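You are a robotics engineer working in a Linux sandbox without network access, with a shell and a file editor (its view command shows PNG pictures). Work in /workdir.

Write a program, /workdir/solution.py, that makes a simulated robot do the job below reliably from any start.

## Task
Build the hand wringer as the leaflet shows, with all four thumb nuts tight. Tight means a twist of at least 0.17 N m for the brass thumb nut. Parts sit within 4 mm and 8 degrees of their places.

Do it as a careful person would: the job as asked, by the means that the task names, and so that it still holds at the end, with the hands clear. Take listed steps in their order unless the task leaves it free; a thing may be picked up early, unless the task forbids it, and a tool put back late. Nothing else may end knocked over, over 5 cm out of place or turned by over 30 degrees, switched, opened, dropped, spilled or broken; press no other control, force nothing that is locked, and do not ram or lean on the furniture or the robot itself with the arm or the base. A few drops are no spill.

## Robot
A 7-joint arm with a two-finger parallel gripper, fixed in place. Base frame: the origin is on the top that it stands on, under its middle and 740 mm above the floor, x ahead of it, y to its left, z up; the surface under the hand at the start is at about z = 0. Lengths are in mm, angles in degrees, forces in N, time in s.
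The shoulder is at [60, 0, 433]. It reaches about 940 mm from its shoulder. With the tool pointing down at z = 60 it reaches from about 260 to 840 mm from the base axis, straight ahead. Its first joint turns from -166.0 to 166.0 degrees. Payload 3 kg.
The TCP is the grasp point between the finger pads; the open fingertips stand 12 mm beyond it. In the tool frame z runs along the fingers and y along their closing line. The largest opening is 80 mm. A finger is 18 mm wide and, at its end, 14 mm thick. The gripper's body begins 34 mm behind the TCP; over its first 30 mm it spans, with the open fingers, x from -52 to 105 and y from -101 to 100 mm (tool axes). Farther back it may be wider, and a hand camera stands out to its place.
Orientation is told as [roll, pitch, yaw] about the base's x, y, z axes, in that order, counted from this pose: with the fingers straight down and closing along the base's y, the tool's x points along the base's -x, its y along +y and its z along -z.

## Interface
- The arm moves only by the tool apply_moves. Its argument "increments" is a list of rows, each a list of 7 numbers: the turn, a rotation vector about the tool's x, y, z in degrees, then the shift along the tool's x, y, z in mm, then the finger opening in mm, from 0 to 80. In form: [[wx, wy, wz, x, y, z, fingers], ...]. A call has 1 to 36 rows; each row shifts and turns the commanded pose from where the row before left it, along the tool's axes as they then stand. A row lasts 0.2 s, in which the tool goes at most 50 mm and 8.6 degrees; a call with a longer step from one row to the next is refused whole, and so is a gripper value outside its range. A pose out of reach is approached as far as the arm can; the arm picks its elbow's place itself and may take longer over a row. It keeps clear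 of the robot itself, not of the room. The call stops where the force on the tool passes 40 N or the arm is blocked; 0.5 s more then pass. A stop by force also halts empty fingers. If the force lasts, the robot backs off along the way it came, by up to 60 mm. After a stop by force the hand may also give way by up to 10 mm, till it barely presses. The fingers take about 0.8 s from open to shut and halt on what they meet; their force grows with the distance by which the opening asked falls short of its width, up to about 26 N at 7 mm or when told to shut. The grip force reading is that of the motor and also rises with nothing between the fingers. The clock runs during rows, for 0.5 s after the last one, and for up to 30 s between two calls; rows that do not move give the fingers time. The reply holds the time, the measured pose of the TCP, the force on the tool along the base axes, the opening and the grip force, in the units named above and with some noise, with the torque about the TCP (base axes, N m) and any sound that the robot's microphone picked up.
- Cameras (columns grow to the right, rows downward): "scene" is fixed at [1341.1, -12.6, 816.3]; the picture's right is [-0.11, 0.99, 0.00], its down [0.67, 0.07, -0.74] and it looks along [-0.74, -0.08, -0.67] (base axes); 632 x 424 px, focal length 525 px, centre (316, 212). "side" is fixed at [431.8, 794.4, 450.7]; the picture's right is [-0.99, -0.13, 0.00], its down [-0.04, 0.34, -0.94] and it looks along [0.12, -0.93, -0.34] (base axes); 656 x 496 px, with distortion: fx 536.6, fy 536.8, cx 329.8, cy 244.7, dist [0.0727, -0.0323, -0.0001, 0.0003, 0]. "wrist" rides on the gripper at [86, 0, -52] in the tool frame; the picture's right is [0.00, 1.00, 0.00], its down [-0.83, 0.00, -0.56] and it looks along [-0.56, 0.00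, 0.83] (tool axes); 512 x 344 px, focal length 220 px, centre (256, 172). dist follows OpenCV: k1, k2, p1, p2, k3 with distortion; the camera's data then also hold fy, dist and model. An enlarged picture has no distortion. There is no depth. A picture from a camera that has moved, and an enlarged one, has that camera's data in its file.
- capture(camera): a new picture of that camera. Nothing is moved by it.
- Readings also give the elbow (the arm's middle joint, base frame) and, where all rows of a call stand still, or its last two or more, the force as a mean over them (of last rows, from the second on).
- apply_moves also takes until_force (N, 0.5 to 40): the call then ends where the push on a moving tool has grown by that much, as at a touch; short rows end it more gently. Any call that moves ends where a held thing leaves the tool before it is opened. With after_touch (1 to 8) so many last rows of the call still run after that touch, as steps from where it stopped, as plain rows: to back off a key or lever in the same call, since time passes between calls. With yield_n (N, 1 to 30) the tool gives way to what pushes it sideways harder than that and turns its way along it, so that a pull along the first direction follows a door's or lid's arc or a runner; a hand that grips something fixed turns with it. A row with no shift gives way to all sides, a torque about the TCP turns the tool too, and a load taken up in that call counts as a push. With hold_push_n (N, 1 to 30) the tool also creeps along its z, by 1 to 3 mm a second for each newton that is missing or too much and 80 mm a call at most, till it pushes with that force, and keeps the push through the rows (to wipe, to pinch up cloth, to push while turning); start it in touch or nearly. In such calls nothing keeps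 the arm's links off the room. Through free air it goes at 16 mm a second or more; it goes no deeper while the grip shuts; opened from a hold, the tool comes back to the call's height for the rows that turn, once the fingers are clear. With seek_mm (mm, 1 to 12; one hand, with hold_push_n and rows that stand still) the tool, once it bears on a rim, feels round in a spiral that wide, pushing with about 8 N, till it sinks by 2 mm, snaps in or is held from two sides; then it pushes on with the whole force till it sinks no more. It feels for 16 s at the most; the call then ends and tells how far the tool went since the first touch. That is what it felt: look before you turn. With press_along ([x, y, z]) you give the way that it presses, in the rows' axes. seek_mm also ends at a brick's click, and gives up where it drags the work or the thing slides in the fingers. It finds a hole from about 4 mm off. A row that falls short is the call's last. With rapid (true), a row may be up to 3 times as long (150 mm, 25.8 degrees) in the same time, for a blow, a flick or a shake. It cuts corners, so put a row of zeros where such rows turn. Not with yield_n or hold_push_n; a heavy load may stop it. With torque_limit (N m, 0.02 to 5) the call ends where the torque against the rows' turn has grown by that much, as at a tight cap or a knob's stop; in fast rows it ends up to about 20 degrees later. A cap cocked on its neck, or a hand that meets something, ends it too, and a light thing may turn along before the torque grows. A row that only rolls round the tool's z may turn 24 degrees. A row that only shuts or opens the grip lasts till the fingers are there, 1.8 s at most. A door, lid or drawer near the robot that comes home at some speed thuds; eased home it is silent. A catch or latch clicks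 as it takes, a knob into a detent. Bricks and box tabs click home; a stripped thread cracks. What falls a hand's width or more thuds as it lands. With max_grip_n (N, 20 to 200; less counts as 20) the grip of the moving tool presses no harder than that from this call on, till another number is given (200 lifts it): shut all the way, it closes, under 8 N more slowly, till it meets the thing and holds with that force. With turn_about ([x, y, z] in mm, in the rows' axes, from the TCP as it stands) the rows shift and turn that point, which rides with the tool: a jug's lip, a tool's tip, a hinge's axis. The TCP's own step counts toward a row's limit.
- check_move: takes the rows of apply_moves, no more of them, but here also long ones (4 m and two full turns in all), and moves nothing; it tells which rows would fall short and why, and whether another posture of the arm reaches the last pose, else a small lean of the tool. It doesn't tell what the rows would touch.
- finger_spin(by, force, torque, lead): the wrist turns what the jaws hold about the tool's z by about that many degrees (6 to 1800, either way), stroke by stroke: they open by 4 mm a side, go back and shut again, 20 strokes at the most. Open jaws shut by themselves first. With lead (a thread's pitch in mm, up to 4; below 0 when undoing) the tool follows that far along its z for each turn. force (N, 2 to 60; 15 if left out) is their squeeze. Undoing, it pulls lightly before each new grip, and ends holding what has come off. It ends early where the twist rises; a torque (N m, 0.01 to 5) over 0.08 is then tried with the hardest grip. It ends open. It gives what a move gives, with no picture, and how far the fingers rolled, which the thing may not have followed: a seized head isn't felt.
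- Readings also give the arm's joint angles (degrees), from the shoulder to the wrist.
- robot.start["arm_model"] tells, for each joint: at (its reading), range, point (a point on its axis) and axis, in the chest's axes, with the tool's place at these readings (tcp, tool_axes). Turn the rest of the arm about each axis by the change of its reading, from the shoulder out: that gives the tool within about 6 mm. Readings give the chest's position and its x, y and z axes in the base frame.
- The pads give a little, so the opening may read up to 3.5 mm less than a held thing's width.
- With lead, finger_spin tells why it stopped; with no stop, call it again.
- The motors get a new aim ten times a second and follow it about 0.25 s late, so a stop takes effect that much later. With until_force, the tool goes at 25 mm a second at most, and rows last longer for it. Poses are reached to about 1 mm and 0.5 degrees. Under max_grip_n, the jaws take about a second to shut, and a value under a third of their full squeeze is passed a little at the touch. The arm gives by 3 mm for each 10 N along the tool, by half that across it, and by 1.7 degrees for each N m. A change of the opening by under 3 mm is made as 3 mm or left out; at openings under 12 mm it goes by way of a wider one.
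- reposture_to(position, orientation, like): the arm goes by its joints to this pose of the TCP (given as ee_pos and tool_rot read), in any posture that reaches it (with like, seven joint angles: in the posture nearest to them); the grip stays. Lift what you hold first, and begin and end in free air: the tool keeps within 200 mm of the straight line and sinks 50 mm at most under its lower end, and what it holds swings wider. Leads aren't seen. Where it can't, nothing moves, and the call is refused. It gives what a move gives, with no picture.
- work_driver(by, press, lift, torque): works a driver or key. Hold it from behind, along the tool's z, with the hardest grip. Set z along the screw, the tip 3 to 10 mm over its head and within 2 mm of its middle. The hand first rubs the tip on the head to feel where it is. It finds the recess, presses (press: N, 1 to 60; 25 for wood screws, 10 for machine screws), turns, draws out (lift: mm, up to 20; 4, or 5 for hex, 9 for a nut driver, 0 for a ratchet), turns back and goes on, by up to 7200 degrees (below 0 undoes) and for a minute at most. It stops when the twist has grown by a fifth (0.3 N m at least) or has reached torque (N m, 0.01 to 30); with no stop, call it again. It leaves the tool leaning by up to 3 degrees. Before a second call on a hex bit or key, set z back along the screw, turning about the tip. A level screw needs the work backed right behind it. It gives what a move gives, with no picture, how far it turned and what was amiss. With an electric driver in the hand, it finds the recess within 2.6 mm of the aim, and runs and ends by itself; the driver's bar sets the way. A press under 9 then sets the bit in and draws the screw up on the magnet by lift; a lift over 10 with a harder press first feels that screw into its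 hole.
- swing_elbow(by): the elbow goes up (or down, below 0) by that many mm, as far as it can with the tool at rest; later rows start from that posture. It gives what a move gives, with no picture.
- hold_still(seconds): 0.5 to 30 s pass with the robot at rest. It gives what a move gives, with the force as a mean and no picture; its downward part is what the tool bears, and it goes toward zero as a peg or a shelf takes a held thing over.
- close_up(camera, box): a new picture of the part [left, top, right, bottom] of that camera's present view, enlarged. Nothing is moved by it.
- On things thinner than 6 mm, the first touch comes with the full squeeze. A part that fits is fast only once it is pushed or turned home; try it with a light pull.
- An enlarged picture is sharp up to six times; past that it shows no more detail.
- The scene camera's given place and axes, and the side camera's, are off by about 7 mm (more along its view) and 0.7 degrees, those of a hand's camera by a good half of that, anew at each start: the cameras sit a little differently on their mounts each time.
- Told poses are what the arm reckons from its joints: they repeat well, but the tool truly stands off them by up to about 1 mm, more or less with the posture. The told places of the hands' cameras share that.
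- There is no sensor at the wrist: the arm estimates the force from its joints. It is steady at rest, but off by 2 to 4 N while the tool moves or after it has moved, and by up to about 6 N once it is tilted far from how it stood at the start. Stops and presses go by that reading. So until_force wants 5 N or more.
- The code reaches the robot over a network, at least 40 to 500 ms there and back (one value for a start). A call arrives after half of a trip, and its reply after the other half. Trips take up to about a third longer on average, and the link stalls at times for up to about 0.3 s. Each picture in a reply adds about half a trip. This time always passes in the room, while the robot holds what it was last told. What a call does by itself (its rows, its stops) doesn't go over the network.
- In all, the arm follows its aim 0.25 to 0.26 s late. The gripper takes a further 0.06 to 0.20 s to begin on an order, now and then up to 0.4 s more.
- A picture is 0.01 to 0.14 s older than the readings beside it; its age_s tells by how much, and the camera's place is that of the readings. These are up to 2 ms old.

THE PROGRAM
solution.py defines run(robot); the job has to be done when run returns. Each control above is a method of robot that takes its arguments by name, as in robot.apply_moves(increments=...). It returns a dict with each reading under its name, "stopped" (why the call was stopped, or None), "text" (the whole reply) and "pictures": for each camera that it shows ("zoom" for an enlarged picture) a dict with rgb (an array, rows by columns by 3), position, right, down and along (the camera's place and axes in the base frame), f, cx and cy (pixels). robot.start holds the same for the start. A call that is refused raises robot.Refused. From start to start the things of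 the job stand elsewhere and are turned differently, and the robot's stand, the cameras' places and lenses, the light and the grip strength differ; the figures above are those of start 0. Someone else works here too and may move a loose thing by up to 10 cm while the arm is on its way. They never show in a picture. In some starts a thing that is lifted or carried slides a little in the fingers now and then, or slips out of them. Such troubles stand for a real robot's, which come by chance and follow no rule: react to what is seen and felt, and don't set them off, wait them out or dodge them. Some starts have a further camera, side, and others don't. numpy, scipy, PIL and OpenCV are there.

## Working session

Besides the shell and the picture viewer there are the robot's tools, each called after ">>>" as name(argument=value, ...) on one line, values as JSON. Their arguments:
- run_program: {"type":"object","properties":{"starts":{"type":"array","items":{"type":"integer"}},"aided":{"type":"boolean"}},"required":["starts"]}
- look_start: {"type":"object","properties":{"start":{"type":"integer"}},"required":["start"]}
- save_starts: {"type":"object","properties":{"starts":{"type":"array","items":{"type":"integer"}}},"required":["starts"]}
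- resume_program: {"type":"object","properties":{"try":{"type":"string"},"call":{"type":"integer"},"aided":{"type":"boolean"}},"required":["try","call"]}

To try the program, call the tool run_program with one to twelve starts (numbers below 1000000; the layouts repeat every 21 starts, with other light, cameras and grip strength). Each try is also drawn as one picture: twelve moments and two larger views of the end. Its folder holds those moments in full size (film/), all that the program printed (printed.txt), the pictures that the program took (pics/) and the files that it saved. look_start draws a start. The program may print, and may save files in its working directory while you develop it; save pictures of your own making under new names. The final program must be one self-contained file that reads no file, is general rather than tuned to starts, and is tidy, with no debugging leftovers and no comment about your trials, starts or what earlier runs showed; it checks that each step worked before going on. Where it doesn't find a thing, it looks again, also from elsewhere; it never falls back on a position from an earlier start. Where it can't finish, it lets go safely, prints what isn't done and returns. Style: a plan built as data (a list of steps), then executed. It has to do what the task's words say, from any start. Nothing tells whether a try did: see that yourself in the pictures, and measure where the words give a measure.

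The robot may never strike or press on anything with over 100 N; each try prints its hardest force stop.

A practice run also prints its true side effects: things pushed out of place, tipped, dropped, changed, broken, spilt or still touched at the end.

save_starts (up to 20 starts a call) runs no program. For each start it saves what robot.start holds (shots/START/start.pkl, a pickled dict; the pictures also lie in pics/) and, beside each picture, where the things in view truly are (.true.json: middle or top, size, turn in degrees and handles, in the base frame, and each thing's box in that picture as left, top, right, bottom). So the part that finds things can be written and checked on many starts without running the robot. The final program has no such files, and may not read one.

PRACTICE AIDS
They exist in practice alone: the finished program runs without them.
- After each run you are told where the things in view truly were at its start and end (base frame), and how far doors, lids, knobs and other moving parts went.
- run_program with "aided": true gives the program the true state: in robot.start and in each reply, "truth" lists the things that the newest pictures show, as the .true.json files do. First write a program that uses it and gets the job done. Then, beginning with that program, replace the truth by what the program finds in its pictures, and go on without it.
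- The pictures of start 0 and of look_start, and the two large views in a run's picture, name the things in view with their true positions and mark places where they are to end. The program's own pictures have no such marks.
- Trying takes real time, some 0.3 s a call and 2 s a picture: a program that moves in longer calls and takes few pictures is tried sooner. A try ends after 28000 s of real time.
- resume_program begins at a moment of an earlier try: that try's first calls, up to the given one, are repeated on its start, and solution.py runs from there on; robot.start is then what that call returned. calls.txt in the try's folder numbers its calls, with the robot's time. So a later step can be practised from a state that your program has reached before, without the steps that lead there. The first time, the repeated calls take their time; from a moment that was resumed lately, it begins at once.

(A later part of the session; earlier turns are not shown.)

```bash
cd /workdir; cat src/70_job.py
```

```text
# ---------------------------------------------------------------- doing the job

TRIES = 10
TIGHT = 0.185  # N m: the twist that a nut has to stand
LEAD, STROKE = 1.0, 255.0


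class Job:
    """load is what the jaws hold, bench the outline of the used part of the table, drawn how far the rack has come."""

    def __init__(self, robot):
        self.robot, self.arm = robot, Arm(robot)
        self.scene = Scene(self.arm, [Thing(STAND, np.eye(4))])
        self.eyes, self.planner = Eyes(robot, self.arm, self.scene), Planner(self.arm, self.scene)
        self.load, self.bench, self.drawn = None, None, 0.0
        self.built, self.trouble = {}, None

    # ------------------------------------------------------------ moving

    def check(self, stopped):
        """Raises a setback if the last move was stopped, or if the load has left the jaws."""
        if self.load and self.arm.width < self.load.grip.width - 6:
            thing, self.load = self.load.thing, None
            self.forget([thing], self.arm.tool)
            raise Setback(f"the {thing.kind.name} has slipped out of the jaws")
        if self.load:
            self.load.thing.place = self.arm.tool @ self.load.in_hand
        if stopped:
            raise Setback(f"the arm was stopped: {stopped}")

    def move(self, tool, mm=15.0):
        self.check(self.arm.slide(tool, mm))

    def feel(self, tool, mm=5.0, force=10.0):
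        """Moves slowly toward a pose till it touches something; tells how far it is left from the pose."""
        left = apart(self.arm.tool, tool)[0]
        while True:
            before, stopped = left, self.arm.slide(tool, mm, until_force=force)
            self.check(None)
            left = apart(self.arm.tool, tool)[0]
            if not stopped or left < 1.5 or left > before - 1.5:
                return left

    def travel(self, joints):
        arm = self.arm
        route = None if joints is None else self.scene.route(joints, arm.width, self.load)
        if route is None:
            raise Setback("there is no free way for the arm")
        up, down = route
        for posture in up:
            self.move(arm.forward(posture)[0])
        self.check(arm.swing(down[0]))
        for posture in down[1:]:
            self.move(arm.forward(posture)[0], 12)

    def face(self, points, distance, skip=(), unlike=(), pitch=20):
        """Brings the camera to where it sees the points, with the tool turned otherwise than in the poses unlike."""
        for farther in (0, 50, 100, 160):
            postures = [joints for joints in self.eyes.viewpoints(points, distance + farther, skip, self.load, pitch)
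                        if all(apart(self.arm.forward(joints)[0], tool)[1] > 70 for tool in unlike)]
            for joints in postures[:3]:
                if self.scene.route(joints, self.arm.width, self.load):
                    return self.travel(joints)
        raise Setback("the camera can't be brought there")

    # ------------------------------------------------------------ looking round

    def look_over(self):
        """Finds the frame and the leaflet, moving the arm out of the picture if need be."""
        arm, picture = self.arm, self.robot.start["pictures"]["scene"]
        for share in (1.0, 0.55, 0.8, None):
            frame, leaflet = overview(picture)
            if leaflet is not None:
                self.scene.things += [Thing(FRAME, frame), Thing(LEAFLET, leaflet)]
                return
            if share:
                self.move(shifted(arm.tool, (315 - arm.tool[2, 3]) * Z))
                target = (arm.tool if frame is None else frame)[:3, 3] * (share, share, 0)
                target *= max(1, 330 / np.linalg.norm(target))
                joints = arm.posture(pose(target + 315 * Z, arm.tool[:3, :3]))
                if joints is not None:
                    self.check(arm.swing(joints))
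                picture = self.robot.capture(camera="scene")["pictures"]["scene"]
        raise Setback("the frame and the leaflet are not to be seen")

    def find_frame(self, spread, turn):
        frame = self.scene.frame
        for distance in (380, 440, 330):
            self.face(carry(frame.place, FRAME.shape.corners), distance, [frame])
            view = self.eyes.picture()
            self.eyes.learn_table(view)
            score, place = self.eyes.locate(frame, spread, turn, view)
            if score > FOUND:
                self.scene.move_frame(place)
                return view
            spread, turn = 130, 45
        raise Setback("the frame is not to be seen")

    def orient(self):
        """Finds the frame, the leaflet and how the camera sits on the hand."""
        scene, eyes = self.scene, self.eyes
        scene.things[1:] = []
        self.look_over()
        leaflet, before = scene.all_of(LEAFLET)[0], scene.frame.place
        behind = (inverse(before) @ self.arm.tool)[1, 3] - 120
        if behind > 0:
            self.move(shifted(self.arm.tool, -behind * before[:3, 1]))
        views = [self.find_frame(45, 6)]
        leaflet.place = scene.frame.place @ inverse(before) @ leaflet.place
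        for side, count in ((1, 4), (-1, 2)):
            cheek, taken = carry(scene.frame.place, grid((0, 25, 0), 25) + (side * 112, 0, 130)), []
            with contextlib.suppress(Setback):
                for _ in range(count):
                    self.face(cheek, 150, [scene.frame], taken)
                    taken.append(self.arm.tool)
                    views.append(eyes.picture())
        if len(views) < 4 or eyes.calibrate(views) < FOUND:
            raise Setback("the views of the frame don't agree")
        self.face(carry(leaflet.place, grid((230, 20, 0), 20) - 20 * Y), 380)
        score, place = eyes.locate(leaflet, 25, 5, eyes.picture())
        if score > FOUND:
            leaflet.place = place

    def missing(self):
        """The kinds of which the plan needs more than are known."""
        wanted = collections.Counter(step.kind for step in PLAN)
        return [kind for kind, count in wanted.items() if len(self.scene.all_of(kind)) < count]

    def forget(self, things, place):
        """Strikes things off the scene, to be looked for from this place outward."""
        self.scene.things = [thing for thing in self.scene.things if thing not in things]
        self.trouble = place[:3, 3] * (1, 1, 0)

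    def examine(self, kind, point):
        """Looks at a point from up to three sides, and adds the thing to the scene if it lies there."""
        scene, tools, views, span = self.scene, [], [], 0.5 * kind.size + 22
        with contextlib.suppress(Setback):
            for _ in range(3):
                self.face(point + grid((span / 2, span / 2, 0), span / 4), 215 + 0.4 * kind.size, unlike=tools, pitch=0)
                tools.append(self.arm.tool)
                view = self.eyes.picture(point + grid((1, 1, 1), 1) * (span, span, 20))
                views.append(self.eyes.expect(Thing(kind, pose(point)), view))
        room = len(views) > 1 and carve(kind, views, point, scene)
        score, place = fit_tumbled(kind, views, *room, scene) if room else (0, None)
        if score > (SURE if kind.size > 100 else FOUND):
            crossed = [t for t in scene.things if t.kind is not RACK and kind.shape.gap(t.kind.shape, inverse(place) @ t.place, 0) < -3]
            if all(t.kind.grips and t.seat is None for t in crossed):
                self.forget(crossed, place)
                scene.add(Thing(kind, settled(kind, place)))

    def find_anew(self, thing):
        """Looks how a thing has come to lie."""
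        self.forget([thing], thing.place)
        self.examine(thing.kind, carry(thing.place, thing.kind.shape.middle))
        self.survey()

    def call_roll(self, view, unchecked):
        """Looks again at the unchecked parts in a view that lie near the place of trouble or don't show their colour."""
        for thing in [thing for thing in self.scene.strewn() if thing in unchecked]:
            core = carry(thing.place, thing.kind.shape.core)
            view.cover(self.eyes.bodies(thing))
            if view.shows(core).mean() < 0.8 or apart(thing.place, view.camera)[0] > 450:
                continue
            unchecked.remove(thing)
            if np.linalg.norm(core - self.trouble, axis=1).min() < 60 or view.at(view.likeness(thing.kind.colour), core).mean() < 0.5:
                score, thing.place = self.eyes.locate(thing, 10, 15)
                if score < SURE:
                    self.scene.things.remove(thing)
        view.cover(self.eyes.bodies())

    def retrieve(self, view, tried):
        """Examines the points of a view at which a lost thing may lie, but for those tried."""
        suspects = [(kind, point) for kind in self.missing() for point in self.eyes.suspects(view, kind)]
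        for kind, point in sorted(suspects, key=lambda suspect: np.linalg.norm(suspect[1] - self.trouble)):
            if kind in self.missing() and all(np.linalg.norm(point - other) > 18 for other in tried[kind]):
                tried[kind].append(point)
                self.examine(kind, point)
        return np.zeros((0, 3))

    def survey(self):
        """Looks over the bench, from the place of trouble outward, till all parts are known or it has been everywhere."""
        scene, eyes, first = self.scene, self.eyes, self.bench is None
        tried, unchecked = collections.defaultdict(list), scene.strewn()
        points = carry(scene.frame.place, grid((690, 300, 0), 30) + (0, -60, 8 if first else 18))
        points = points[(np.linalg.norm((points - self.arm.points[0])[:, :2], axis=1) < 900) & (points[:, 0] > 120)]
        x, y, _ = carry(inverse(scene.all_of(LEAFLET)[0].place), points).T
        points = points[(np.abs(x) > 220) | (y < -5)]
        points = points[in_sight(points, np.array([600, 0, 5000]), eyes.bodies()[1:]) if first else scene.distance(points) > 2]
        seed = scene.frame.place[:3, 3] if self.trouble is None else self.trouble
        weights, leads = np.exp(-np.linalg.norm(points - seed, axis=1) / 160), np.zeros(len(points), bool)
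        near = np.linalg.norm(points[:, None] - points, axis=2) < 110
        for look in range(16):
            if look and not self.missing():
                break
            patch = near[np.argmax(near @ (weights * np.where(leads, 100, 1)))]
            unseen = patch & (first | (weights > 0.1 * weights[patch].max()))
            weights[patch] *= 0.2
            leads[patch] = False
            try:
                self.face(points[unseen], 340)
            except Setback:
                weights[patch] *= 0.01
                continue
            view = eyes.picture()
            view.gauge(eyes.table, eyes.bodies()[1:])
            view.cover(eyes.bodies())
            self.trouble = seed
            if not first:
                self.call_roll(view, unchecked)
            doubts = eyes.spot(view, self.missing) if first else self.retrieve(view, tried)
            doubted = np.linalg.norm(points[:, None] - doubts[::5], axis=2).min(1, initial=99) < 45
            seen = view.inside(view.project(points), 20) & (np.linalg.norm(points - view.camera[:3, 3], axis=1) < 500)
            for shift in grid((12, 12, 0), 12)[::2]:
                seen &= view.shows(points + shift)
            weights[seen & ~doubted] *= 0.01
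            leads |= doubted
        self.trouble = None
        if first:
            corners = [carry(thing.place, thing.kind.shape.corners) for thing in scene.things[1:]]
            self.bench = ConvexHull(np.vstack([[np.zeros(3)], *corners])[:, :2]).equations

    # ------------------------------------------------------------ taking and laying down

    def go_over(self, thing, joints, opening):
        """Brings the hand over a thing and takes a close look at it; tells how far off it was, in mm and degrees."""
        if self.scene.clearance(self.arm.joints, opening) > 5:
            self.arm.jaws(opening)
        self.travel(joints)
        score, place = self.eyes.locate(thing, 8, 12)
        if score < FOUND:
            self.forget([thing], thing.place)
            raise Setback(f"the {thing.kind.name} is no longer where it lay")
        if not thing.kind.period and abs(place[2, 2]) > 0.99:
            place = pose(place[:3, 3], thing.place[:3, :3])
        off = apart(thing.place, place)
        self.scene.move(thing, place)
        return off

    def reach_for(self, take):
        """Brings the open jaws round a thing."""
        arm, thing = self.arm, take.thing
        distance, angle = self.go_over(thing, take.joints, take.opening)
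        if distance > 15:
            raise Setback(f"the {thing.kind.name} has been moved")
        if distance > 2.5 or angle > 3:
            take = self.planner.take(thing, take.grip)
            if take is None:
                raise Setback(f"the {thing.kind.name} has to be taken another way")
        tool = thing.place @ take.grip.tool
        if abs(take.opening - arm.opening) > 1:
            arm.jaws(take.opening)
        self.move(between(tool, tool @ standoff(thing.kind), 0.6), 10)
        if self.feel(tool) > 3:
            self.planner.failed.append(tool)
            self.trouble = tool[:3, 3]
            raise Setback(f"something is in the way of the jaws at the {thing.kind.name}")

    def grasp(self, take):
        arm, thing, grip = self.arm, take.thing, take.grip
        self.reach_for(take)
        arm.jaws(0)
        if not -5 < arm.width - grip.width < 2:
            self.planner.failed.append(arm.tool)
            self.trouble = arm.tool[:3, 3]
            arm.jaws(take.opening)
            raise Setback(f"the jaws have not closed on the {thing.kind.name}")
        in_hand = inverse(grip.tool)
        in_hand[[0, 2], 3] = (inverse(arm.tool) @ thing.place)[[0, 2], 3]
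        self.load = Load(thing, in_hand, grip, thing.place)

    def lift(self):
        if self.feel(shifted(self.arm.tool, LIFT * Z), force=25) > 4:
            raise Setback(f"the {self.load.thing.kind.name} is caught")

    def let_go(self, place):
        self.load.thing.place, width, self.load = place, self.load.grip.width, None
        self.arm.jaws(width + 5)

    def withdraw(self, kind):
        """Draws the open jaws back from a thing on the table."""
        self.feel(self.arm.tool @ pose((0, 0, -20)), force=15)
        self.move(self.arm.tool @ standoff(kind) @ pose((0, 0, 20)))

    def lay_down(self, place):
        """Lays the load at a place; if it has slid so that the hand has no room there, as if it had not slid."""
        thing, grip = self.load.thing, self.load.grip
        tool = place @ inverse(self.load.in_hand)
        if not self.planner.follow([shifted(tool, LIFT * Z), tool], grip.width + 5, [thing]):
            tool = place @ grip.tool
        if max(np.array(apart(self.arm.tool, tool)) - (LIFT, 0)) > 5:
            above, joints = shifted(tool, LIFT * Z), self.arm.posture(tool)
            self.travel(self.arm.posture(above) if joints is None else self.arm.solve(above, joints))
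        if self.feel(shifted(tool, 6 * Z), 2.5, 7) < 1.5:
            self.feel(shifted(tool, -Z), 1, 7)
        self.let_go(place)
        self.withdraw(thing.kind)

    def turn_over(self, tools, place):
        """Lays the held tray over its far end; from then on it is to be laid at the place."""
        self.travel(self.arm.posture(tools[0]))
        short = self.feel(tools[1], 3, 7)
        grip = self.load.grip.swivelled(self.load.grip.swivel)
        self.load = Load(self.load.thing, inverse(grip.tool), grip, place)
        for tool in tools[2:]:
            self.move(shifted(tool, short * Z), 8)

    def lay_aside(self, thing):
        take = self.planner.any_take(thing)
        place = take and self.planner.spot(take, self.bench)
        if place is None:
            return False
        self.grasp(take)
        self.lift()
        if take.grip.swivel:
            self.turn_over(self.planner.turnover(take), place)
        self.lay_down(place)
        if take.grip.face:
            self.find_anew(thing)
        return True

    def nudge(self, thing):
        """Slides a hemmed-in thing to where it can be taken; tells whether there is a way to."""
        nudge = self.planner.nudge(thing)
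        if nudge is None:
            return False
        if self.go_over(thing, nudge.joints, nudge.opening)[0] < 3:
            self.arm.jaws(nudge.opening)
            self.feel(shifted(nudge.tool, 6 * Z))
            self.feel(shifted(nudge.tool, -6 * Z), 1, 6)
            self.arm.drag(nudge.shift)
            thing.place = shifted(thing.place, nudge.shift)
            self.feel(shifted(self.arm.tool, 6 * Z), force=15)
            self.withdraw(thing.kind)
            self.find_anew(thing)
        return True

    def haul(self, take, distance):
        """Draws the rack along by its top roller."""
        self.grasp(take)
        start, origin, way = self.arm.tool, self.load.origin, self.scene.riders()[0].place[:3, 1]
        self.feel(shifted(start, distance * way), force=18)
        gone = (self.arm.tool - start)[:3, 3] @ way
        self.let_go(origin)
        self.scene.move(take.thing, shifted(origin, gone * way))
        self.drawn += gone
        self.withdraw(TOP_ROLLER)

    def make_room(self, step):
        """Moves things till the step's part can be taken, and returns how to take it."""
        planner = self.planner
        for turn in range(12):
            if turn < 6 and (thing := planner.astray()) and self.lay_aside(thing):
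                continue
            if step.kind in ROLLERS and (haul := planner.haul(step, self.drawn)) and haul[1]:
                self.haul(*haul)
                continue
            if take := planner.ways(step):
                return take
            thing = planner.in_the_way(step, self.drawn)
            if not (thing and self.lay_aside(thing)) and not any(self.nudge(t) for t in self.scene.strewn() if t.kind is step.kind):
                break
        for thing in self.scene.loose(step.kind):
            self.forget([thing], thing.place)
        raise Setback(f"the arm can't get at the {step.kind.name}")

    # ------------------------------------------------------------ building in

    def sight_frame(self, step, spread):
        """Measures the frame round the step's seat."""
        score, frame = self.eyes.frame_near(step.seat[0], 45 + step.kind.size / 2, spread)
        if score < FOUND:
            self.find_frame(130, 45)
            raise Setback("the frame is no longer where it stood")
        self.scene.move_frame(frame)

    def sight_load(self, spread):
        """Measures how the held part sits in the jaws."""
        load = self.load
        score, in_hand = self.eyes.in_hand(load, spread)
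        if score < LIKELY:
            raise Setback(f"the {load.thing.kind.name} doesn't sit in the jaws as it should")
        load.in_hand, load.thing.place = in_hand, self.arm.tool @ in_hand

    def build_in(self, step):
        arm, load = self.arm, self.load
        put = min(self.planner.puts(step, load.grip, [load.thing]), default=None,
                  key=lambda put: put.cost + 0.03 * abs(put.joints[6] - arm.joints[6]))
        if put is None:
            raise Setback(f"the {step.kind.name} can't be built in with this grip")

        def tool_at(height):
            return self.planner.over_seat(step, put.turn, height) @ unrolled(step.kind, load.grip) @ inverse(load.in_hand)

        def short():
            return (arm.tool - tool_at(step.release))[2, 3]

        def sight_load(spread):
            self.sight_load(spread)
            joints = arm.solve(tool_at(step.release), put.joints)
            if joints is None or self.planner.beside(without=[load.thing]).scene.clearance(joints, load.grip.width) < -0.5:
                load.tries = 0
                raise Setback(f"the {step.kind.name} has slid in the jaws")

        self.travel(put.joints)
        if step.aside:
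            frame = self.scene.frame
            self.move(max(shifted(arm.tool, step.aside * frame.place[:3, 1]), arm.tool,
                          key=lambda tool: self.eyes.share_seen(carry(frame.place, FRAME.shape.skin[::5]), tool, [frame], load)))
        sight_load(6)
        self.sight_frame(step, 6)
        self.move(tool_at(clear_height(step.kind) - 3), 10)
        if self.feel(tool_at(step.entry + 7)) > 3:
            raise Setback(f"the {step.kind.name} has met something over its seat")
        sight_load(2)
        if step.kind is not BOARD:
            self.sight_frame(step, 2)
        self.move(tool_at(step.entry + 3), 6)
        if self.feel(tool_at(max(step.entry - 6, step.release)), 1, 12) < 1.5:
            self.feel(tool_at(step.release), 4, 12)
        if short() > step.slack / 2:
            arm.seek()
            self.feel(shifted(arm.tool, -max(0, short()) * Z), 4, 12)
        if short() > step.slack:
            raise Setback(f"the {step.kind.name} doesn't go into its seat")
        self.built[step], load.thing.seat = load.thing, flat(*step.seat, put.turn)
        self.let_go(self.scene.frame.place @ load.thing.seat)
        self.rise()

    def inspect(self, step, thing, play=3.5, least=SURE):
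        """Whether a part sits in its seat to within play mm and fits with the least score, as seen from up to three sides."""
        tools = []
        for _ in range(3):
            self.face(carry(thing.place, thing.kind.shape.skin[::7]), 60 + max(90, thing.kind.size), [thing], tools)
            tools.append(self.arm.tool)
            self.sight_frame(step, 3)
            score, distance, angle = self.eyes.seated(thing)
            if score > least and distance < play and angle < 7:
                return True
        return False

    def has_fallen_in(self, step):
        """Whether a part that was lost near its seat lies in it."""
        thing = Thing(step.kind, self.scene.frame.place @ flat(*step.seat), flat(*step.seat))
        if step.kind in self.missing() and self.trouble is not None and np.linalg.norm((self.trouble - thing.place[:3, 3])[:2]) < 60:
            self.scene.things.append(thing)
            try:
                if self.inspect(step, thing, least=CERTAIN):
                    self.built[step] = thing
            finally:
                if step not in self.built:
                    self.scene.things.remove(thing)
        return step in self.built

    def fit(self, step):
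        """Builds in the step's part, and makes sure that it sits in its place."""
        if step not in self.built and not self.load:
            if self.has_fallen_in(step):
                return
            if step.kind in self.missing() or self.trouble is not None:
                self.survey()
            self.grasp(self.make_room(step))
            self.lift()
            self.load.tries = 1
        if self.load:
            self.build_in(step)
        thing = self.built[step]
        if not self.inspect(step, thing):
            self.forget([self.built.pop(step)], thing.place)
            raise Setback(f"the {step.kind.name} doesn't sit in its seat")

    def tighten(self, step):
        """Runs a nut down its thread till the pads slip on it, and tries its twist."""
        arm, nut, grip = self.arm, self.built[step], NUT.grips[0]
        put = min(self.planner.puts(step, grip, [nut]), default=None, key=lambda put: put.cost + 0.1 * abs(put.joints[6] - arm.mid_roll))
        if put is None:
            raise Setback("the jaws can't get at the nut")
        opening = grip.width + 10
        arm.jaws(opening)
        self.travel(put.joints)
        self.sight_frame(step, 6)
        if self.feel(self.planner.over_seat(step, put.turn, step.seat[2] - step.thread / 2) @ grip.tool, 3) > 2:
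            raise Setback("something is in the way of the jaws at the nut")
        self.check(arm.roll((arm.mid_roll - STROKE / 2 - put.joints[6], opening)))
        start, needed, tight = arm.aim, int(360 * (step.thread / LEAD + 1) / STROKE), False
        for stroke in range(needed + 4):
            self.check(arm.roll((STROKE, 0), (-STROKE, opening)))
            if stroke >= needed:
                tight = arm.resists(TIGHT)
                self.check(arm.roll((yaw_of(inverse(arm.aim) @ start), opening)))
                if tight:
                    break
        self.check(arm.roll((STROKE / 2, 0), wait=False))  # jaws that shut as they turn give the last bit of twist
        arm.jaws(opening)
        nut.seat[2, 3] = step.seat[2] - step.thread
        self.scene.move_frame(self.scene.frame.place)
        self.rise()
        if not tight or not self.inspect(step, nut, 2.5):
            raise Setback("the nut is not yet tight")

    # ------------------------------------------------------------ setbacks

    def rise(self):
        """Lifts the hand straight up, gently at first."""
        self.feel(shifted(self.arm.tool, 25 * Z), force=15)
        self.move(shifted(self.arm.tool, max(0, 200 - self.arm.tool[2, 3]) * Z))

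    def recover(self):
        """Brings the hand clear after a setback; a load that has no tries left is laid back, to be taken anew."""
        if self.arm.tool[2, 3] < 250:
            self.feel(shifted(self.arm.tool, 25 * Z), force=15)
        if self.load and self.load.tries:
            self.load.tries -= 1
        elif self.load:
            self.planner.failed.append(self.load.origin @ self.load.grip.tool)
            self.lay_down(self.load.origin)

    def persist(self, action, *arguments):
        """Does something, beginning anew after each setback; tells whether it got done."""
        for attempt in range(TRIES):
            try:
                if attempt:
                    self.recover()
                action(*arguments)
                return True
            except Setback as setback:
                print(f"Setback: {setback}.")
        return False

    def finish(self):
        """Lays what the jaws still hold back, or else down where it is, and takes the hand clear."""
        if self.load:
            with contextlib.suppress(Setback):
                self.lay_down(self.load.origin)
        if self.load:
            self.feel(shifted(self.arm.tool, -self.arm.tool[2, 3] * Z), 3, 7)
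            self.let_go(self.load.thing.place)
        self.move(shifted(self.arm.tool, max(0, 280 - self.arm.tool[2, 3]) * Z))


def run(robot):
    job, todo = Job(robot), list(PLAN)
    if job.persist(job.orient):
        while todo and job.persist(job.fit, todo[0]) and (not todo[0].thread or job.persist(job.tighten, todo[0])):
            todo.pop(0)
    job.persist(job.finish)
    print("Not done: " + "; ".join(map(str, todo)) if todo else "The wringer is built.")
```

```bash
cd /workdir; cat src/60_plan.py
```

```text
# ---------------------------------------------------------------- the plan, and how to take and to put a part

class Step(NamedTuple):
    """A part and its seat on the frame.

    It first meets the frame at the height entry and is let go at the height release, or up to slack higher,
    leaning outward by lean. A part that would hide the frame is first held aside by so much. A nut is then turned
    down its thread, which is so many mm long.
    """
    kind: Kind
    seat: tuple
    entry: float
    release: float
    slack: float
    lean: float = 0.0
    aside: float = 0.0
    thread: float = 0.0

    def __str__(self):
        return f"{self.kind.name} at {self.seat[:2]}"


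PLAN = [
    Step(TRAY, (0, 0, 10), 14, 10.5, 4.5, aside=-75),
    *(Step(LOWER_BLOCK, (a * 112, 0, 20), 125, 90, 28) for a in SIDES),
    Step(CRANK_ROLLER, (0, 0, 46), 139, 46, 14, aside=-50),
    Step(TOP_ROLLER, (0, 0, 82), 139, 82, 14, aside=-50),
    *(Step(UPPER_BLOCK, (a * 112, 0, 94), 125, 95.5, 12) for a in SIDES),
    *(Step(BUFFER, (a * 112, 0, 108), 125, 108, 6) for a in SIDES),
    *(Step(YOKE, (a * 112, 0, 125.2), 150, 125.2, 12) for a in SIDES),
    *(Step(NUT, (a * 112, b * 25, 141.2), 150, 141.5, 6, thread=6) for b in SIDES for a in SIDES),
    *(Step(BOARD, (0, b * 54, 48), 58, 53, 3.2, -b * 13, -b * 85) for b in SIDES[::-1]),
]
LIFT = 30.0
RACK_PLAY = 38.0  # how far from its place the rack may be left


class Take(NamedTuple):
    """How a thing is taken: the grip, the opening of the jaws and the posture above it."""
    cost: float
    thing: Thing
    grip: Grip
    opening: float
    joints: np.ndarray


class Put(NamedTuple):
    """How a part is built in: its turn on the frame and the posture above the frame."""
    cost: float
    turn: float
    joints: np.ndarray


class Nudge(NamedTuple):
    """How a thing is slid under the finger tips: the tool's pose on it, the opening, the shift and the posture above it."""
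    tool: np.ndarray
    opening: float
    shift: np.ndarray
    joints: np.ndarray


def standoff(kind):
    """The shift of the tool from a grip back to where the camera sees the whole part."""
    return pose((0, 0, -120 if kind.size > 100 else -65))


def clear_height(kind):
    """The height at which a part passes over the studs."""
    return STUD_TOP + 15 - kind.shape.corners[0, 2]


def unrolled(kind, grip):
    """The turn with which a part goes in: the top roller may go in at any roll, so the hand stands upright."""
    return grip.upright @ inverse(grip.tool) if kind is TOP_ROLLER else np.eye(4)


@contextlib.contextmanager
def supposing(things, motion):
    """Moves things in thought, for the time of a with block."""
    places = [thing.place for thing in things]
    for thing in things:
        thing.place = motion @ thing.place
    try:
        yield
    finally:
        for thing, place in zip(things, places):
            thing.place = place


class Planner:
    """Chooses grips and postures that the arm reaches without touching anything.

    failed lists the poses of grips that did not do, nudged from where and which way things have been slid.
    """

    def __init__(self, arm, scene):
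        self.arm, self.scene = arm, scene
        self.failed, self.nudged = [], []

    def beside(self, more=(), without=()):
        """A planner for the scene with some things added and some left out."""
        return Planner(self.arm, Scene(self.arm, [t for t in self.scene.things if t not in without] + list(more)))

    def over_seat(self, step, turn, height):
        """The place of a part on its way into its seat."""
        x, y, _ = step.seat
        return self.scene.frame.place @ twist((x, y, height, step.lean, 0, 0)) @ flat(0, 0, 0, turn)

    def follow(self, tools, opening, skip):
        """The cost of going through these poses and the posture at the last one, or None."""
        if any(self.scene.gap(hand_shape(round(opening)), tool, skip) < 1.2 for tool in tools[1:]):
            return None
        cost, joints = 0.0, None
        for tool in tools:
            joints = self.arm.posture(tool) if joints is None else self.arm.solve(tool, joints)
            if joints is None or self.scene.elbow_room(joints) < 8:
                return None
            play = np.minimum(joints - self.arm.low, self.arm.high - joints)
            if play[6] < 4:
                return None
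            cost += np.maximum(0, 12 - play).sum()
        return cost, joints

    def toll(self, tool):
        """What a pose of the tool costs for being like those that have failed."""
        return sum(20 * (abs(tool[:3, 1] @ other[:3, 1]) > 0.9) + 25 * (sum(apart(tool, other)) < 6)
                   for other in self.failed if apart(tool, other)[0] < 30)

    def take(self, thing, grip):
        tool = thing.place @ grip.tool
        for play in (12, 8, 5):
            opening = min(80.0, grip.width + play)
            hand = hand_shape(round(opening))
            fitting = carry(tool, hand.hull)[:, 2].min() > 1.5 and hand.gap(thing.kind.shape, inverse(grip.tool), 1) > 0
            if fitting and (gap := self.scene.gap(hand, tool, [thing], table=False)) > 2:
                above = tool @ standoff(thing.kind)
                way = self.follow([tool, shifted(tool, LIFT * Z), between(tool, above, 0.5), above], opening, [thing])
                cost = grip.cost + 3 * max(0, 8 - gap) + 2 * (12 - play) + self.toll(tool)
                take = way and Take(cost + way[0], thing, grip, opening, way[1])
                return take if take and (not grip.swivel or self.turnover(take)) else None
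        return None

    def best_take(self, thing, grips):
        best = None
        for grip in sorted(grips, key=lambda grip: grip.cost):
            take = self.take(thing, grip) if best is None or grip.cost < best.cost else None
            if take and (best is None or take.cost < best.cost):
                best = take
        return best

    def any_take(self, thing):
        """The best way to take a thing that is only to be laid elsewhere, or None."""
        kind = thing.kind
        return self.best_take(thing, kind.grips) or self.best_take(thing, HAULS if kind in ROLLERS else holds(kind))

    def puts(self, step, grip, skip):
        """The ways to build in a part that is held with this grip."""
        opening = grip.width + 5
        for turn in np.arange(0, 360, step.kind.period or 15):
            tools = [self.over_seat(step, turn, height) @ unrolled(step.kind, grip) @ grip.tool
                     for height in (step.release, step.entry + 5, clear_height(step.kind))]
            gap = self.scene.gap(hand_shape(round(opening)), tools[0], skip)
            way = gap > 0.7 and self.follow(tools, opening, skip)
            if way:
                yield Put(way[0] + 3 * max(0, 5 - gap), turn, way[1])

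    def ways(self, step):
        """The best way to take a loose part that also lets the arm build it in, or None."""
        things, best, known = self.scene.loose(step.kind), None, {}
        for grip, thing in sorted(itertools.product(step.kind.grips, things), key=lambda pair: pair[0].cost):
            if best and grip.cost >= best.cost:
                break
            take = self.take(thing, grip)
            if take is None:
                continue
            like = grip if step.kind.period else next(g for g in step.kind.grips if g.pitch == grip.pitch)
            if like not in known:
                known[like] = list(self.puts(step, like, [thing]))
            for put in known[like]:
                turning = abs(take.joints[6] - self.arm.joints[6]) + abs(take.joints[6] - put.joints[6])
                cost = take.cost + put.cost + 0.03 * turning
                if best is None or cost < best.cost:
                    best = take._replace(cost=cost)
        return best

    def haul(self, step, drawn):
        """How to draw the rack on so that the arm gets at the step's roller: a take (None if it stays) and a distance.

        The rack has been drawn toward the robot by drawn so far. Returns None if no distance will do.
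        """
        riders = self.scene.riders()
        if not {step.kind, TOP_ROLLER} <= {rider.kind for rider in riders}:
            return None
        top, options = riders[1], []
        for distances in (np.arange(0, 125 - drawn, 5), np.arange(-5, -RACK_PLAY - drawn - 1, -5)):
            for distance in distances:
                with supposing(riders, pose(distance * riders[0].place[:3, 1])):
                    if distance and min(self.scene.gap(t.kind.shape, t.place, riders, table=False) for t in riders) < 5:
                        break
                    far = abs(drawn + distance) > RACK_PLAY - (4 if distance else 0)
                    toll = (30 if distance else 0) + abs(distance) / 2 + (30 if far else 0)
                    if (far and step.kind is TOP_ROLLER) or any(cost < toll for cost, _ in options):
                        continue
                    take = self.ways(step)
                    if take:
                        options.append((take.cost + toll, distance))
        for share, (_, distance) in itertools.product((1, 0.5), sorted(options)):
            if not distance:
                return None, 0
            for grip in sorted(HAULS, key=lambda grip: grip.cost):
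                takes = []
                for part in (0, 1, 0.33, 0.67):
                    with supposing(riders, pose(part * share * distance * riders[0].place[:3, 1])):
                        takes.append(self.take(top, grip) if all(takes) else None)
                if all(takes):
                    return takes[0]._replace(opening=min(take.opening for take in takes)), share * distance
        return None

    def in_the_way(self, step, drawn):
        """A thing that has to be laid elsewhere before the step can be done, or None."""
        scene, others, riders = self.scene, self.scene.strewn(), self.scene.riders()
        if any(rider.kind is step.kind for rider in riders):
            haul = self.beside(without=others).haul(step, drawn)
            with supposing(riders, pose((haul[1] if haul else 0) * riders[0].place[:3, 1])):
                return next((t for t in others if Scene(self.arm, riders).gap(t.kind.shape, t.place, table=False) < 6), None)
        parts = scene.loose(step.kind)
        for part in parts:
            if self.any_take(part):
                return part
        for part in parts:
            for other in sorted(others, key=lambda t: scene.gap(part.kind.shape, part.place, set(scene.things) - {t}, False))[:5]:
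                if other is not part and self.any_take(other) and self.beside(without=[other]).any_take(part):
                    return other
        return None

    def presses(self, thing):
        """Poses and openings in which the shut finger tips or one open finger's bear on a thing's top, the best first."""
        skin, found = carry(thing.place, thing.kind.shape.skin), []
        top = skin[skin[:, 2] > skin[:, 2].max() - 0.5]
        end = top[np.linalg.norm(top - top.mean(0), axis=1).argmax()] - top.mean(0)
        for share, pitch, side, yaw in itertools.product((0, 0.4, -0.4, 0.8, -0.8), (0, 20, -20, 40), (0, *SIDES), ROUND):
            axes, opening = spin(yaw * Z) @ DOWN @ spin(pitch * Y), 80 * abs(side)
            tool = pose(top.mean(0) + share * end - axes @ (-9 * np.sign(pitch), 47 * side, 12), axes)
            if len(found) < 100 and (gap := self.scene.gap(hand_shape(opening), tool, [thing])) > 2.5:
                found.append((abs(pitch) + 40 * abs(share) + 8 * abs(side) + 3 * max(0, 8 - gap), tool, opening))
        return [press[1:] for press in sorted(found, key=lambda press: press[0])]

    def nudge(self, thing):
        """How to slide a hemmed-in thing to where it can be taken, or else to where it has the most room; or None.

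        Tips that lean bear on an edge; they go along that edge, since the thing would roll over under them otherwise.
        """
        def takeable(shift, choice):
            with supposing([thing], pose(0.7 * shift)):
                take = next(filter(None, (self.take(thing, grip) for grip in choice)), None)
            with supposing([thing], pose(shift)):
                return take and self.take(thing, take.grip)

        shape, scene, presses, options = thing.kind.shape, self.scene, self.presses(thing), []
        room = min(3, scene.gap(shape, thing.place, [thing], table=False) - 0.5)
        for way in (spin(bearing * Z) @ X for bearing in ROUND):
            able = [(tool, opening) for tool, opening in presses if abs(way @ tool[:3, 2]) < 0.15]
            toll = 100 * sum(apart(thing.place, place)[0] < 10 and way @ other > 0.8 for place, other in self.nudged)
            for distance in range(10, 101, 10):
                shift = distance * way
                gap = scene.gap(shape, shifted(thing.place, shift), [thing], table=False)
                able = [(tool, opening) for tool, opening in able
                        if gap > room and scene.gap(hand_shape(opening), shifted(tool, shift), [thing]) > 2.5]
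                options += [(distance + toll, gap, shift, able)] * bool(able)
        nearest, freest = sorted(options, key=lambda o: o[0]), sorted(options, key=lambda o: o[0] / 10 - o[1])
        for choice, order in ((thing.kind.grips, nearest), (holds(thing.kind), nearest), (None, freest)):
            for cost, _, shift, able in order:
                if not choice or (cost % 20 == 0 and takeable(shift, choice)):
                    for tool, opening in able:
                        tools = [shifted(tool, shift), tool, *(tool @ pose(-back * Z) for back in (20, 40, 65))]
                        if way := self.follow(tools, opening, [thing]):
                            self.nudged.append((thing.place, unit(shift)))
                            return Nudge(tool, opening, shift, way[1])
        return None

    def turnover(self, take):
        """The tool's poses that stand the far end of an upturned tray on the frame's base and lay the tray over; or None."""
        grip, frame, tools = take.grip, self.scene.frame.place, []
        across = frame @ flat(0, -26, 11, -90 * np.sign(grip.tool[0, 3]))
        for slope in range(75, -1, -15):
            angle = np.interp(slope, (0, 45, 75), (grip.swivel, -30, 0))
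            tools.append(turned(across, -slope * frame[:3, 0], carry(frame, (0, 66, 11))) @ grip.swivelled(angle).tool)
        tools = [shifted(tools[0], LIFT * Z), *tools, shifted(tools[-1], LIFT * Z)]
        return tools if self.follow(tools, grip.width, [take.thing]) else None

    def later(self, kind):
        """A planner for the scene with the frame built up as far as it is when the last part of this kind is taken."""
        last = max(k for k, step in enumerate(PLAN) if step.kind is kind)
        return self.beside(Thing(step.kind, self.over_seat(step, 0, step.seat[2])) for step in PLAN[:last])

    def astray(self):
        """A part that lies tipped or will be hemmed in by the time that it is needed, and can be taken now; or None."""
        loose = self.scene.strewn() + self.scene.riders()[1:]
        for part in self.scene.strewn():
            later = self.later(part.kind).beside(without=loose)
            if not any(later.take(part, grip) for grip in part.kind.grips) and self.any_take(part):
                return part
        return None

    def spot(self, take, bench):
        """A free place within the bench's outline to lay the thing, where it is easy to take again, or None."""
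        thing, frame, riders = take.thing, self.scene.frame.place, self.scene.riders()
        grip = take.grip.swivelled(take.grip.swivel) if take.grip.swivel else take.grip
        kind, later = thing.kind, self.later(thing.kind)
        if self.scene.loose(CRANK_ROLLER) and kind not in (TRAY, LOWER_BLOCK):
            later = later.beside(Thing(t.kind, shifted(t.place, distance * riders[0].place[:3, 1]))
                                 for t in riders for distance in (35, 70))
        next_grips = [other for other in holds(kind) if other.face == grip.face] if grip.left else kind.grips
        least = min(other.cost for other in next_grips)
        next_grips = sorted((other for other in next_grips if other.cost < least + 12),
                            key=lambda other: -abs(other.tool[:3, 1] @ grip.tool[:3, 1]))[:6]
        lay, rest = laying(kind.shape, grip), lying(kind.shape, FACES[grip.face * bool(grip.left)])
        points = carry(frame, grid((450, 300, 0), 15)) * (1, 1, 0)
        points = points[np.abs(np.linalg.norm(points - self.arm.points[0] * (1, 1, 0), axis=1) - 480) < 220]
        points = points[np.argsort(np.linalg.norm(points - thing.place[:3, 3], axis=1))][3:]
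        yaws = (0, 180, 90, 270, 45, 135, 225, 315)
        places = [(flat(x, y, 0, yaw_of(frame) + yaw), None) for x, y, _ in points for yaw in yaws]
        if kind is TRAY:
            places[:0] = [(board.place @ flat(0, 0, 10, yaw), board) for yaw in yaws for board in self.scene.loose(BOARD)]
        for room, (place, under) in itertools.product((24, 14), places):
            corners = carry(place @ lay, kind.shape.corners)[:, :2]
            if not under and ((corners @ bench[:, :2].T + bench[:, 2]).max() > 0
                              or later.scene.gap(kind.shape, place @ lay, [thing], table=False) < room):
                continue
            if under and later.scene.gap(kind.shape, place, [thing, *self.scene.loose(BOARD)], table=False) < 10:
                continue
            with supposing([thing], place @ lay @ inverse(thing.place)):
                down = self.take(thing, grip)
            with supposing([thing], place @ rest @ inverse(thing.place)):
                again = filter(None, (later.take(thing, other) for other in next_grips))
                if down and down.cost < grip.cost + 55 - room and any(other.cost < least + 48 - room for other in again):
                    return place @ lay
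        return None
```

```bash
cd /workdir; cat src/20_parts.py
```

```text
# ---------------------------------------------------------------- the parts, the hand and the furniture

SIDES = (-1, 1)
STUD_TOP = 150.0
ROLLER_PITCH = 72.0


def frame_shape():
    s = Shape(2.0)
    s.box((-132, 132), (-75, 75), (0, 8))
    s.box((-130, 130), (-73, 73), (8, 10))
    s.rectangle(-131.7, 131.7, -74.7, 74.7, 8.6)
    for a in SIDES:
        s.box((a * 105, a * 119), (-12.4, 12.4), (10, 20), top=True)
        s.line((a * 105, -34, 10), (a * 105, 34, 10))
        s.box((-40, 40), (a * 28.5, a * 32.5), (10, 14))
        s.box((a * 92.5, a * 96.5), (-15, 15), (10, 14))
        for b in SIDES:
            s.box((a * 105, a * 119), (b * 12.4, b * 34), (10, 122), top=True, uprights=True)
            s.box((a * 106.7, a * 117.3), (b * 14.1, b * 32.3), (121, 125.2), top=True)
            s.rod((a * 112, b * 25, 125.2), 2, 22.8, 3.0)
            s.rod((a * 112, b * 25, 147), 2, 3, 2.0, outline=False)
            s.circle((a * 112, b * 25, STUD_TOP), 2.0)
            s.rod((a * 70, b * 54, 10), 2, 38, 8.1)
            s.circle((a * 70, b * 54, 48), 8.1)
            s.rod((a * 70, b * 54, 48), 2, 7, 3.5)
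            s.rod((a * 70, b * 54, 54), 2, 3, 2.6, outline=False)
            s.circle((a * 70, b * 54, 57), 2.6)
    return s


def tray_shape():
    s = Shape(2.0)
    s.box((-90, 90), (-26, 26), (0, 3))
    for a in SIDES:
        s.box((a * 89, a * 92), (-26, 26), (1.5, 13))
        s.box((-90, 90), (a * 25, a * 28), (1.5, 13))
        for x, y, z in ((91.7, 27.7, 13.3), (89.2, 25.2, 13.6), (91.7, 27.7, 1.0)):
            s.line((a * x, -21, z), (a * x, 21, z))
            s.line((-85, a * y, z), (85, a * y, z))
    return s


def block_shape(upper):
    s = Shape(1.0)
    s.bar((-7.45, 7.45), (-12, 12), (0, 14), 0.45, 0.7)
    for a in SIDES:
        s.bar((a * 7.45, a * 11.4), (-17, 17), (3, 14) if upper else (0, 11), 0.45, 0.7)
    if upper:
        s.rod((0, 0, 14), 2, 6.5, 2.95)
        s.circle((0, 0, 22), 2.25)
    return s


def roller_shape(crank):
    s = Shape(2.0)
    s.rod((-96, 0, 0), 0, 192, 18)
    for a in SIDES:
        s.circle((a * 96, 0, 0), 18, axis=0)
        for start, end, radius in ((97, 104, 14), (104, 118.5, 12)):
            s.rod((a * start, 0, 0), 0, a * (end - start), radius)
            s.circle((a * end, 0, 0), radius, axis=0)
    if crank:
        s.rod((119, 0, 0), 0, 21, 5)
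        s.rod((142, 0, 0), 0, 4, 36)
        s.rod((148, 0, -26), 0, 28, 7, outline=False)
        for x, radius in ((140, 34), (142, 36), (146, 36)):
            s.circle((x, 0, 0), radius, axis=0)
    return s


def ring_shape(radius, height, chamfer, hole, hub=0):
    s = Shape(1.0)
    s.rod((0, 0, hub + chamfer), 2, height - hub - 2 * chamfer, radius)
    s.rod((0, 0, hub), 2, height - hub, radius - chamfer, outline=False)
    s.rod((0, 0, 0), 2, height, 6.5, outline=False)
    for r, z in ((radius, hub + chamfer), (radius, height - chamfer), (radius - chamfer, hub), (radius - chamfer, height),
                 (hole, 0), (hole, height), *[(6.5, 0)] * bool(hub)):
        s.circle((0, 0, z), r)
    return s


def plate_shape(x, y, holes, radius):
    s = Shape(1.5)
    s.box((-x, x), (-y, y), (0.3, 9.9), top=True, uprights=True)
    s.rectangle(-x, x, -y, y, 0.3)
    for a in SIDES:
        s.circle((*(a * np.array(holes)), 10), radius)
    return s


def rack_shape():
    s = Shape()
    s.box((-64, 64), (-8, 8), (0, 12))
    for a in SIDES:
        s.box((a * 64, a * 76), (-62, 62), (0, 22))
        for y in (-62, -17, 10, 55):
            s.box((a * 64, a * 76), (y, y + 7), (22, 35))
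    return s


def leaflet_shape():
    """A leaning sheet on a prop; y runs back from its lower edge."""
    s = Shape(5.0)
    corners = [(-210, 0, 2), (210, 0, 2), (210, 151, 263), (-210, 151, 263)]
    for k in range(4):
        s.line(corners[k - 1], corners[k])
    for y in range(0, 150, 10):
        s.box((-210, 210), (y + 10, y + 22), (1.74 * y, 1.74 * y + 17))
    s.box((-210, 210), (163, 165), (0, 260))
    return s


def stand_shape():
    """The robot's own foot and column."""
    s = Shape()
    s.box((-190, 149), (-130, 216), (66, 101))
    s.box((-100, 132), (-95, 95), (101, 125))
    for x, z, length, radius in ((0, 0, 12, 122), (0, 12, 54, 110), (60, 101, 140, 84), (60, 241, 260, 70)):
        s.rod((x, 0, z), 2, length, radius, outline=False)
    return s


def shoulder_shape():
    """The room in which the robot's shoulder turns."""
    s = Shape()
    s.rod((60, 0, 365), 2, 160, 125, outline=False)
    return s


@functools.cache
def hand_shape(opening, whole=True):
    """The gripper in the tool's frame: its fingers alone, or whole with the camera and the wrist."""
    s = Shape()
    for a in SIDES:
        for inner, outer, z0, z1 in ((0, 14, -6, 12), (8, 18, -10, -5), (10, 21, -14, -10), (12, 24, -18, -14),
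                                     (14, 26.5, -34, -18)):
            s.box((-9, 9), (a * (opening / 2 + inner), a * (opening / 2 + outer)), (z0, z1))
    if whole:
        for xs, half, zs in (((-19, 19), 101, (-48, -34)), ((-25, 25), 103, (-140, -48)), ((-32, 32), 35, (-100, -62)),
                             ((-53, -31), 17, (-93, -42)), ((24, 80), 8, (-106, -68)),
                             ((74, 106), 16, (-64, -43)), ((78, 118), 16, (-90, -58))):
            s.box(xs, (-half, half), zs)
        s.rod((0, 0, -100), 2, -180, 50, outline=False)
    return s


@dataclass(eq=False)
class Grip:
    """The tool's pose in a part's frame, and the same without its roll about the part's x.

    The part is taken as it lies on one of FACES, and laid down turned as lay tells, with so many quarter turns left.
    Or it is first made to swivel between the pads, by so many degrees.
    """
    tool: np.ndarray
    upright: np.ndarray
    width: float
    pitch: float
    cost: float
    face: int = 0
    lay: tuple = (0, 0, 0)
    left: int = 0
    swivel: float = 0.0

    def swivelled(self, angle):
        """What the grip becomes when the part swivels between the pads."""
        tool = self.tool @ pose(9 * Z) @ twist((0, 0, 0, 0, angle, 0)) @ pose(-9 * Z)
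        return Grip(tool, tool, self.width, self.pitch + angle, self.cost)


def grips(width, yaws, tips, pitches=(0, 15, -15, 30, 40, 47, 52), shifts=(0,), rolls=(0,), cost=0.0):
    """Ways to hold a part, the first of each choice being the best.

    The finger tips stand at the height tips; pitch raises the camera's side, and shift moves the
    jaws toward that side.
    """
    found = []
    for yaw, pitch, shift, roll in itertools.product(yaws, pitches, shifts, rolls):
        height = tips + 12 * np.cos(np.radians(pitch)) + 9 * abs(np.sin(np.radians(pitch)))
        tool = flat(0, 0, 0, yaw) @ pose((-shift, 0, height), DOWN @ spin(pitch * Y))
        found.append(Grip(twist((0, 0, 0, roll, 0, 0)) @ tool, tool, width, pitch,
                          cost + abs(pitch - pitches[0]) + abs(shift - shifts[0]) + 2 * abs(roll)))
    return found


@dataclass(eq=False)
class Kind:
    """A part looks the same after a turn by period about its z and by flip about its x (0 if round); it lies at the height rest."""
    name: str
    shape: Shape
    colour: tuple = ()
    period: float = 180
    grips: tuple = ()
    flip: float = 360
    rest: float = 0.0

    @property
    def size(self):
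        return np.ptp(self.shape.corners, axis=0).max()


# Colours beside the table's: the ranges of log(red / green), log(green / blue) and log(green).
GREEN = ((-3, -0.15), (0.02, 1), (-3, 0.3))
BLUE = ((-3, -0.2), (-2, -0.12), (-2, 0.5))
RED = ((0.55, 3), (-0.4, 0.4), (-3, 0.5))
BRASS = ((-0.1, 0.55), (0.42, 3), (-2, 2))
BLACK = ((-0.13, 0.13), (-0.15, 0.2), (-4, -0.55))
WOOD = ((0.01, 0.25), (0.13, 0.42), (-0.1, 1))
PALE = ((-0.09, 0.1), (-0.1, 0.26), (0.18, 2))

ALONG, ACROSS, ROUND = (0, 180), (90, -90), range(0, 360, 15)
LEANS = (0, 6, -6, 11, -11)

FRAME = Kind("frame", frame_shape(), GREEN)
RACK = Kind("rack", rack_shape())
LEAFLET = Kind("leaflet", leaflet_shape(), PALE, 360)
STAND = Kind("stand", stand_shape())
TRAY = Kind("drip tray", tray_shape(), PALE, 180, grips(56, ALONG, 4.5, (20, 30, 10, 42), (0, 10, 27, -15, -28, -45, -65)))
LOWER_BLOCK = Kind("lower block", block_shape(False), BRASS, 180,
                   grips(22.8, ACROSS, 2.5) + grips(34, ALONG, 2.5, cost=20))
UPPER_BLOCK = Kind("upper block", block_shape(True), BLACK, 180,
                   grips(22.8, ACROSS, 6.5) + grips(34, ALONG, 4.5, cost=20))
CRANK_ROLLER = Kind("crank roller", roller_shape(True), PALE, 360,
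                    grips(36, (180,), -10, (25, 18, 12), (18, 3, 33), LEANS)
                    + grips(36, (0,), -10, (25, 18, 12), (-18, -3, -33), LEANS)
                    + grips(36, (0,), -7, (6, 0), (-28, -38), (11, -11, 13, -13, 15, -15), cost=50), 0, 40)
TOP_ROLLER = Kind("top roller", roller_shape(False), BLUE, 180, grips(36, ALONG, -10, (25, 18, 12), (13, 26, -8, -22), LEANS), 0, 40)
BUFFER = Kind("rubber buffer", ring_shape(9.48, 16, 1.2, 4.46), RED, 0, grips(19, ROUND, 3.5), 180)
YOKE = Kind("yoke", plate_shape(8.85, 35.9, (0, 25), 3.7), GREEN, 180,
            grips(18, ACROSS, 2.5) + grips(18, ACROSS, 2.5, shifts=(24, -24), cost=60) + grips(72, ALONG, 2.5, cost=60), 180)
NUT = Kind("thumb nut", ring_shape(11.8, 14, 0.8, 3.45, hub=4), BRASS, 0, grips(23.5, ROUND, 3.5))
BOARD = Kind("feed board", plate_shape(94.8, 18.85, (70, 0), 4.1), WOOD, 180,
             grips(38, ALONG, 3.5, (0, 15), (0, 15, -15, 35, -35)), 180)
ROLLERS = (CRANK_ROLLER, TOP_ROLLER)
HAULS = grips(36, ALONG, -10, (0, 20, -13, 26, 35), (0, 25, -25, 48, -48, 89, -89), (0, 7, -7, 14, -14))  # on the top roller, to draw the rack


FACES = ((0, 0, 0), (180, 0, 0), (90, 0, 0), (-90, 0, 0), (0, 90, 0), (0, -90, 0))
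PAD = np.array(list(itertools.product(range(-8, 9, 2), (0,), range(-6, 12, 2))))


def lying(shape, turn):
    """The place of a shape that lies on the table over the origin, turned by this rotation vector."""
    place = pose(turn=spin(turn)) @ pose(-shape.middle)
    return shifted(place, -carry(place, shape.hull)[:, 2].min() * Z)


def laying(shape, grip):
    """The place over the origin at which a shape is let go: as low as it and the hand can come."""
    place = lying(shape, grip.lay)
    return shifted(place, max(0, 2 - carry(place @ grip.tool, hand_shape(round(grip.width + 12)).hull)[:, 2].min()) * Z)


@functools.cache
def holds(kind):
    """Ways to hold a part on whichever face it lies, to lay it elsewhere; the best first.

    Where that brings it nearer to upright, the hand swings from one end of its pitch to the other,
    and the part falls the rest of a quarter turn; an upturned tray is taken by an end, to be turned over.
    """
    def turns_left(turn):
        return round(1 - (abs(turn[2, 2]) if kind.flip == 180 else turn[2, 2]))

    shape, found = kind.shape, []
    for face, turn in enumerate(FACES[:3] if not kind.period else FACES):
        place = lying(shape, turn)
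        for yaw in ROUND if not kind.period and face < 2 else ALONG + ACROSS:
            length, width, height = np.ptp(carry(flat(0, 0, 0, -yaw) @ place, shape.hull), axis=0)
            shifts = (0, 4, 8, -4, *(a * shift for shift in range(14, int(length / 2) - 2, 12) for a in SIDES))
            for tips in {max(2.5, height - 20), max(2.5, height - 8)} if width < 73 else ():
                for grip in grips(width, (yaw,), tips, (0, 15, -15, -29, 30, 40, 46, 51), shifts):
                    by_end = grip.pitch < 0 and grip.tool[:2, 3] @ grip.tool[:2, 0] > 55
                    hinge, grip.tool = grip.tool[:3, 1], inverse(place) @ grip.tool
                    touch = min((shape.distance(carry(grip.tool, PAD + a * (width / 2 - 0.6) * Y)) < 0).sum() for a in SIDES)
                    swing = 0 if kind.size > 100 else (-29 if grip.pitch > 0 else 51) - grip.pitch
                    lean, tipped = 90 - abs(swing), spin(swing * hinge) @ spin(turn)
                    grip.face, grip.lay, grip.left = face, turn, turns_left(place)
                    if turns_left(tipped) < grip.left and lean < (12 if turns_left(tipped) else 24):
                        grip.lay, grip.left, grip.cost = spin_of(tipped), turns_left(tipped), grip.cost - abs(grip.pitch) + lean
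                    drop = carry(laying(shape, grip), shape.hull)[:, 2].min()
                    if (kind, face) == (TRAY, 1) and by_end:
                        grip.swivel, grip.left, grip.cost = -155 - grip.pitch, 0, (grip.cost + 2 * grip.pitch) / 4
                    grip.cost += 35 + 150 * grip.left + 3 * drop + max(0, 20 - touch) + width / 4
                    if touch >= 5:
                        found.append(grip)
    return sorted(found, key=lambda grip: grip.cost)


@dataclass(eq=False)
class Thing:
    """A thing at its place; seat is its place on the frame, once it is built in."""
    kind: Kind
    place: np.ndarray
    seat: np.ndarray = None

    @property
    def racked(self):
        return self.kind in ROLLERS and abs(self.place[2, 3] - self.kind.rest) < 1 and self.place[2, 2] > 0.9999


@dataclass
class Load:
    """A thing in the jaws, its pose in the tool's frame, where it lay, and through how many setbacks it is still held."""
    thing: Thing
    in_hand: np.ndarray
    grip: Grip = None
    origin: np.ndarray = None
    tries: int = 0


class Setback(Exception):
    """A step went otherwise than planned."""
```

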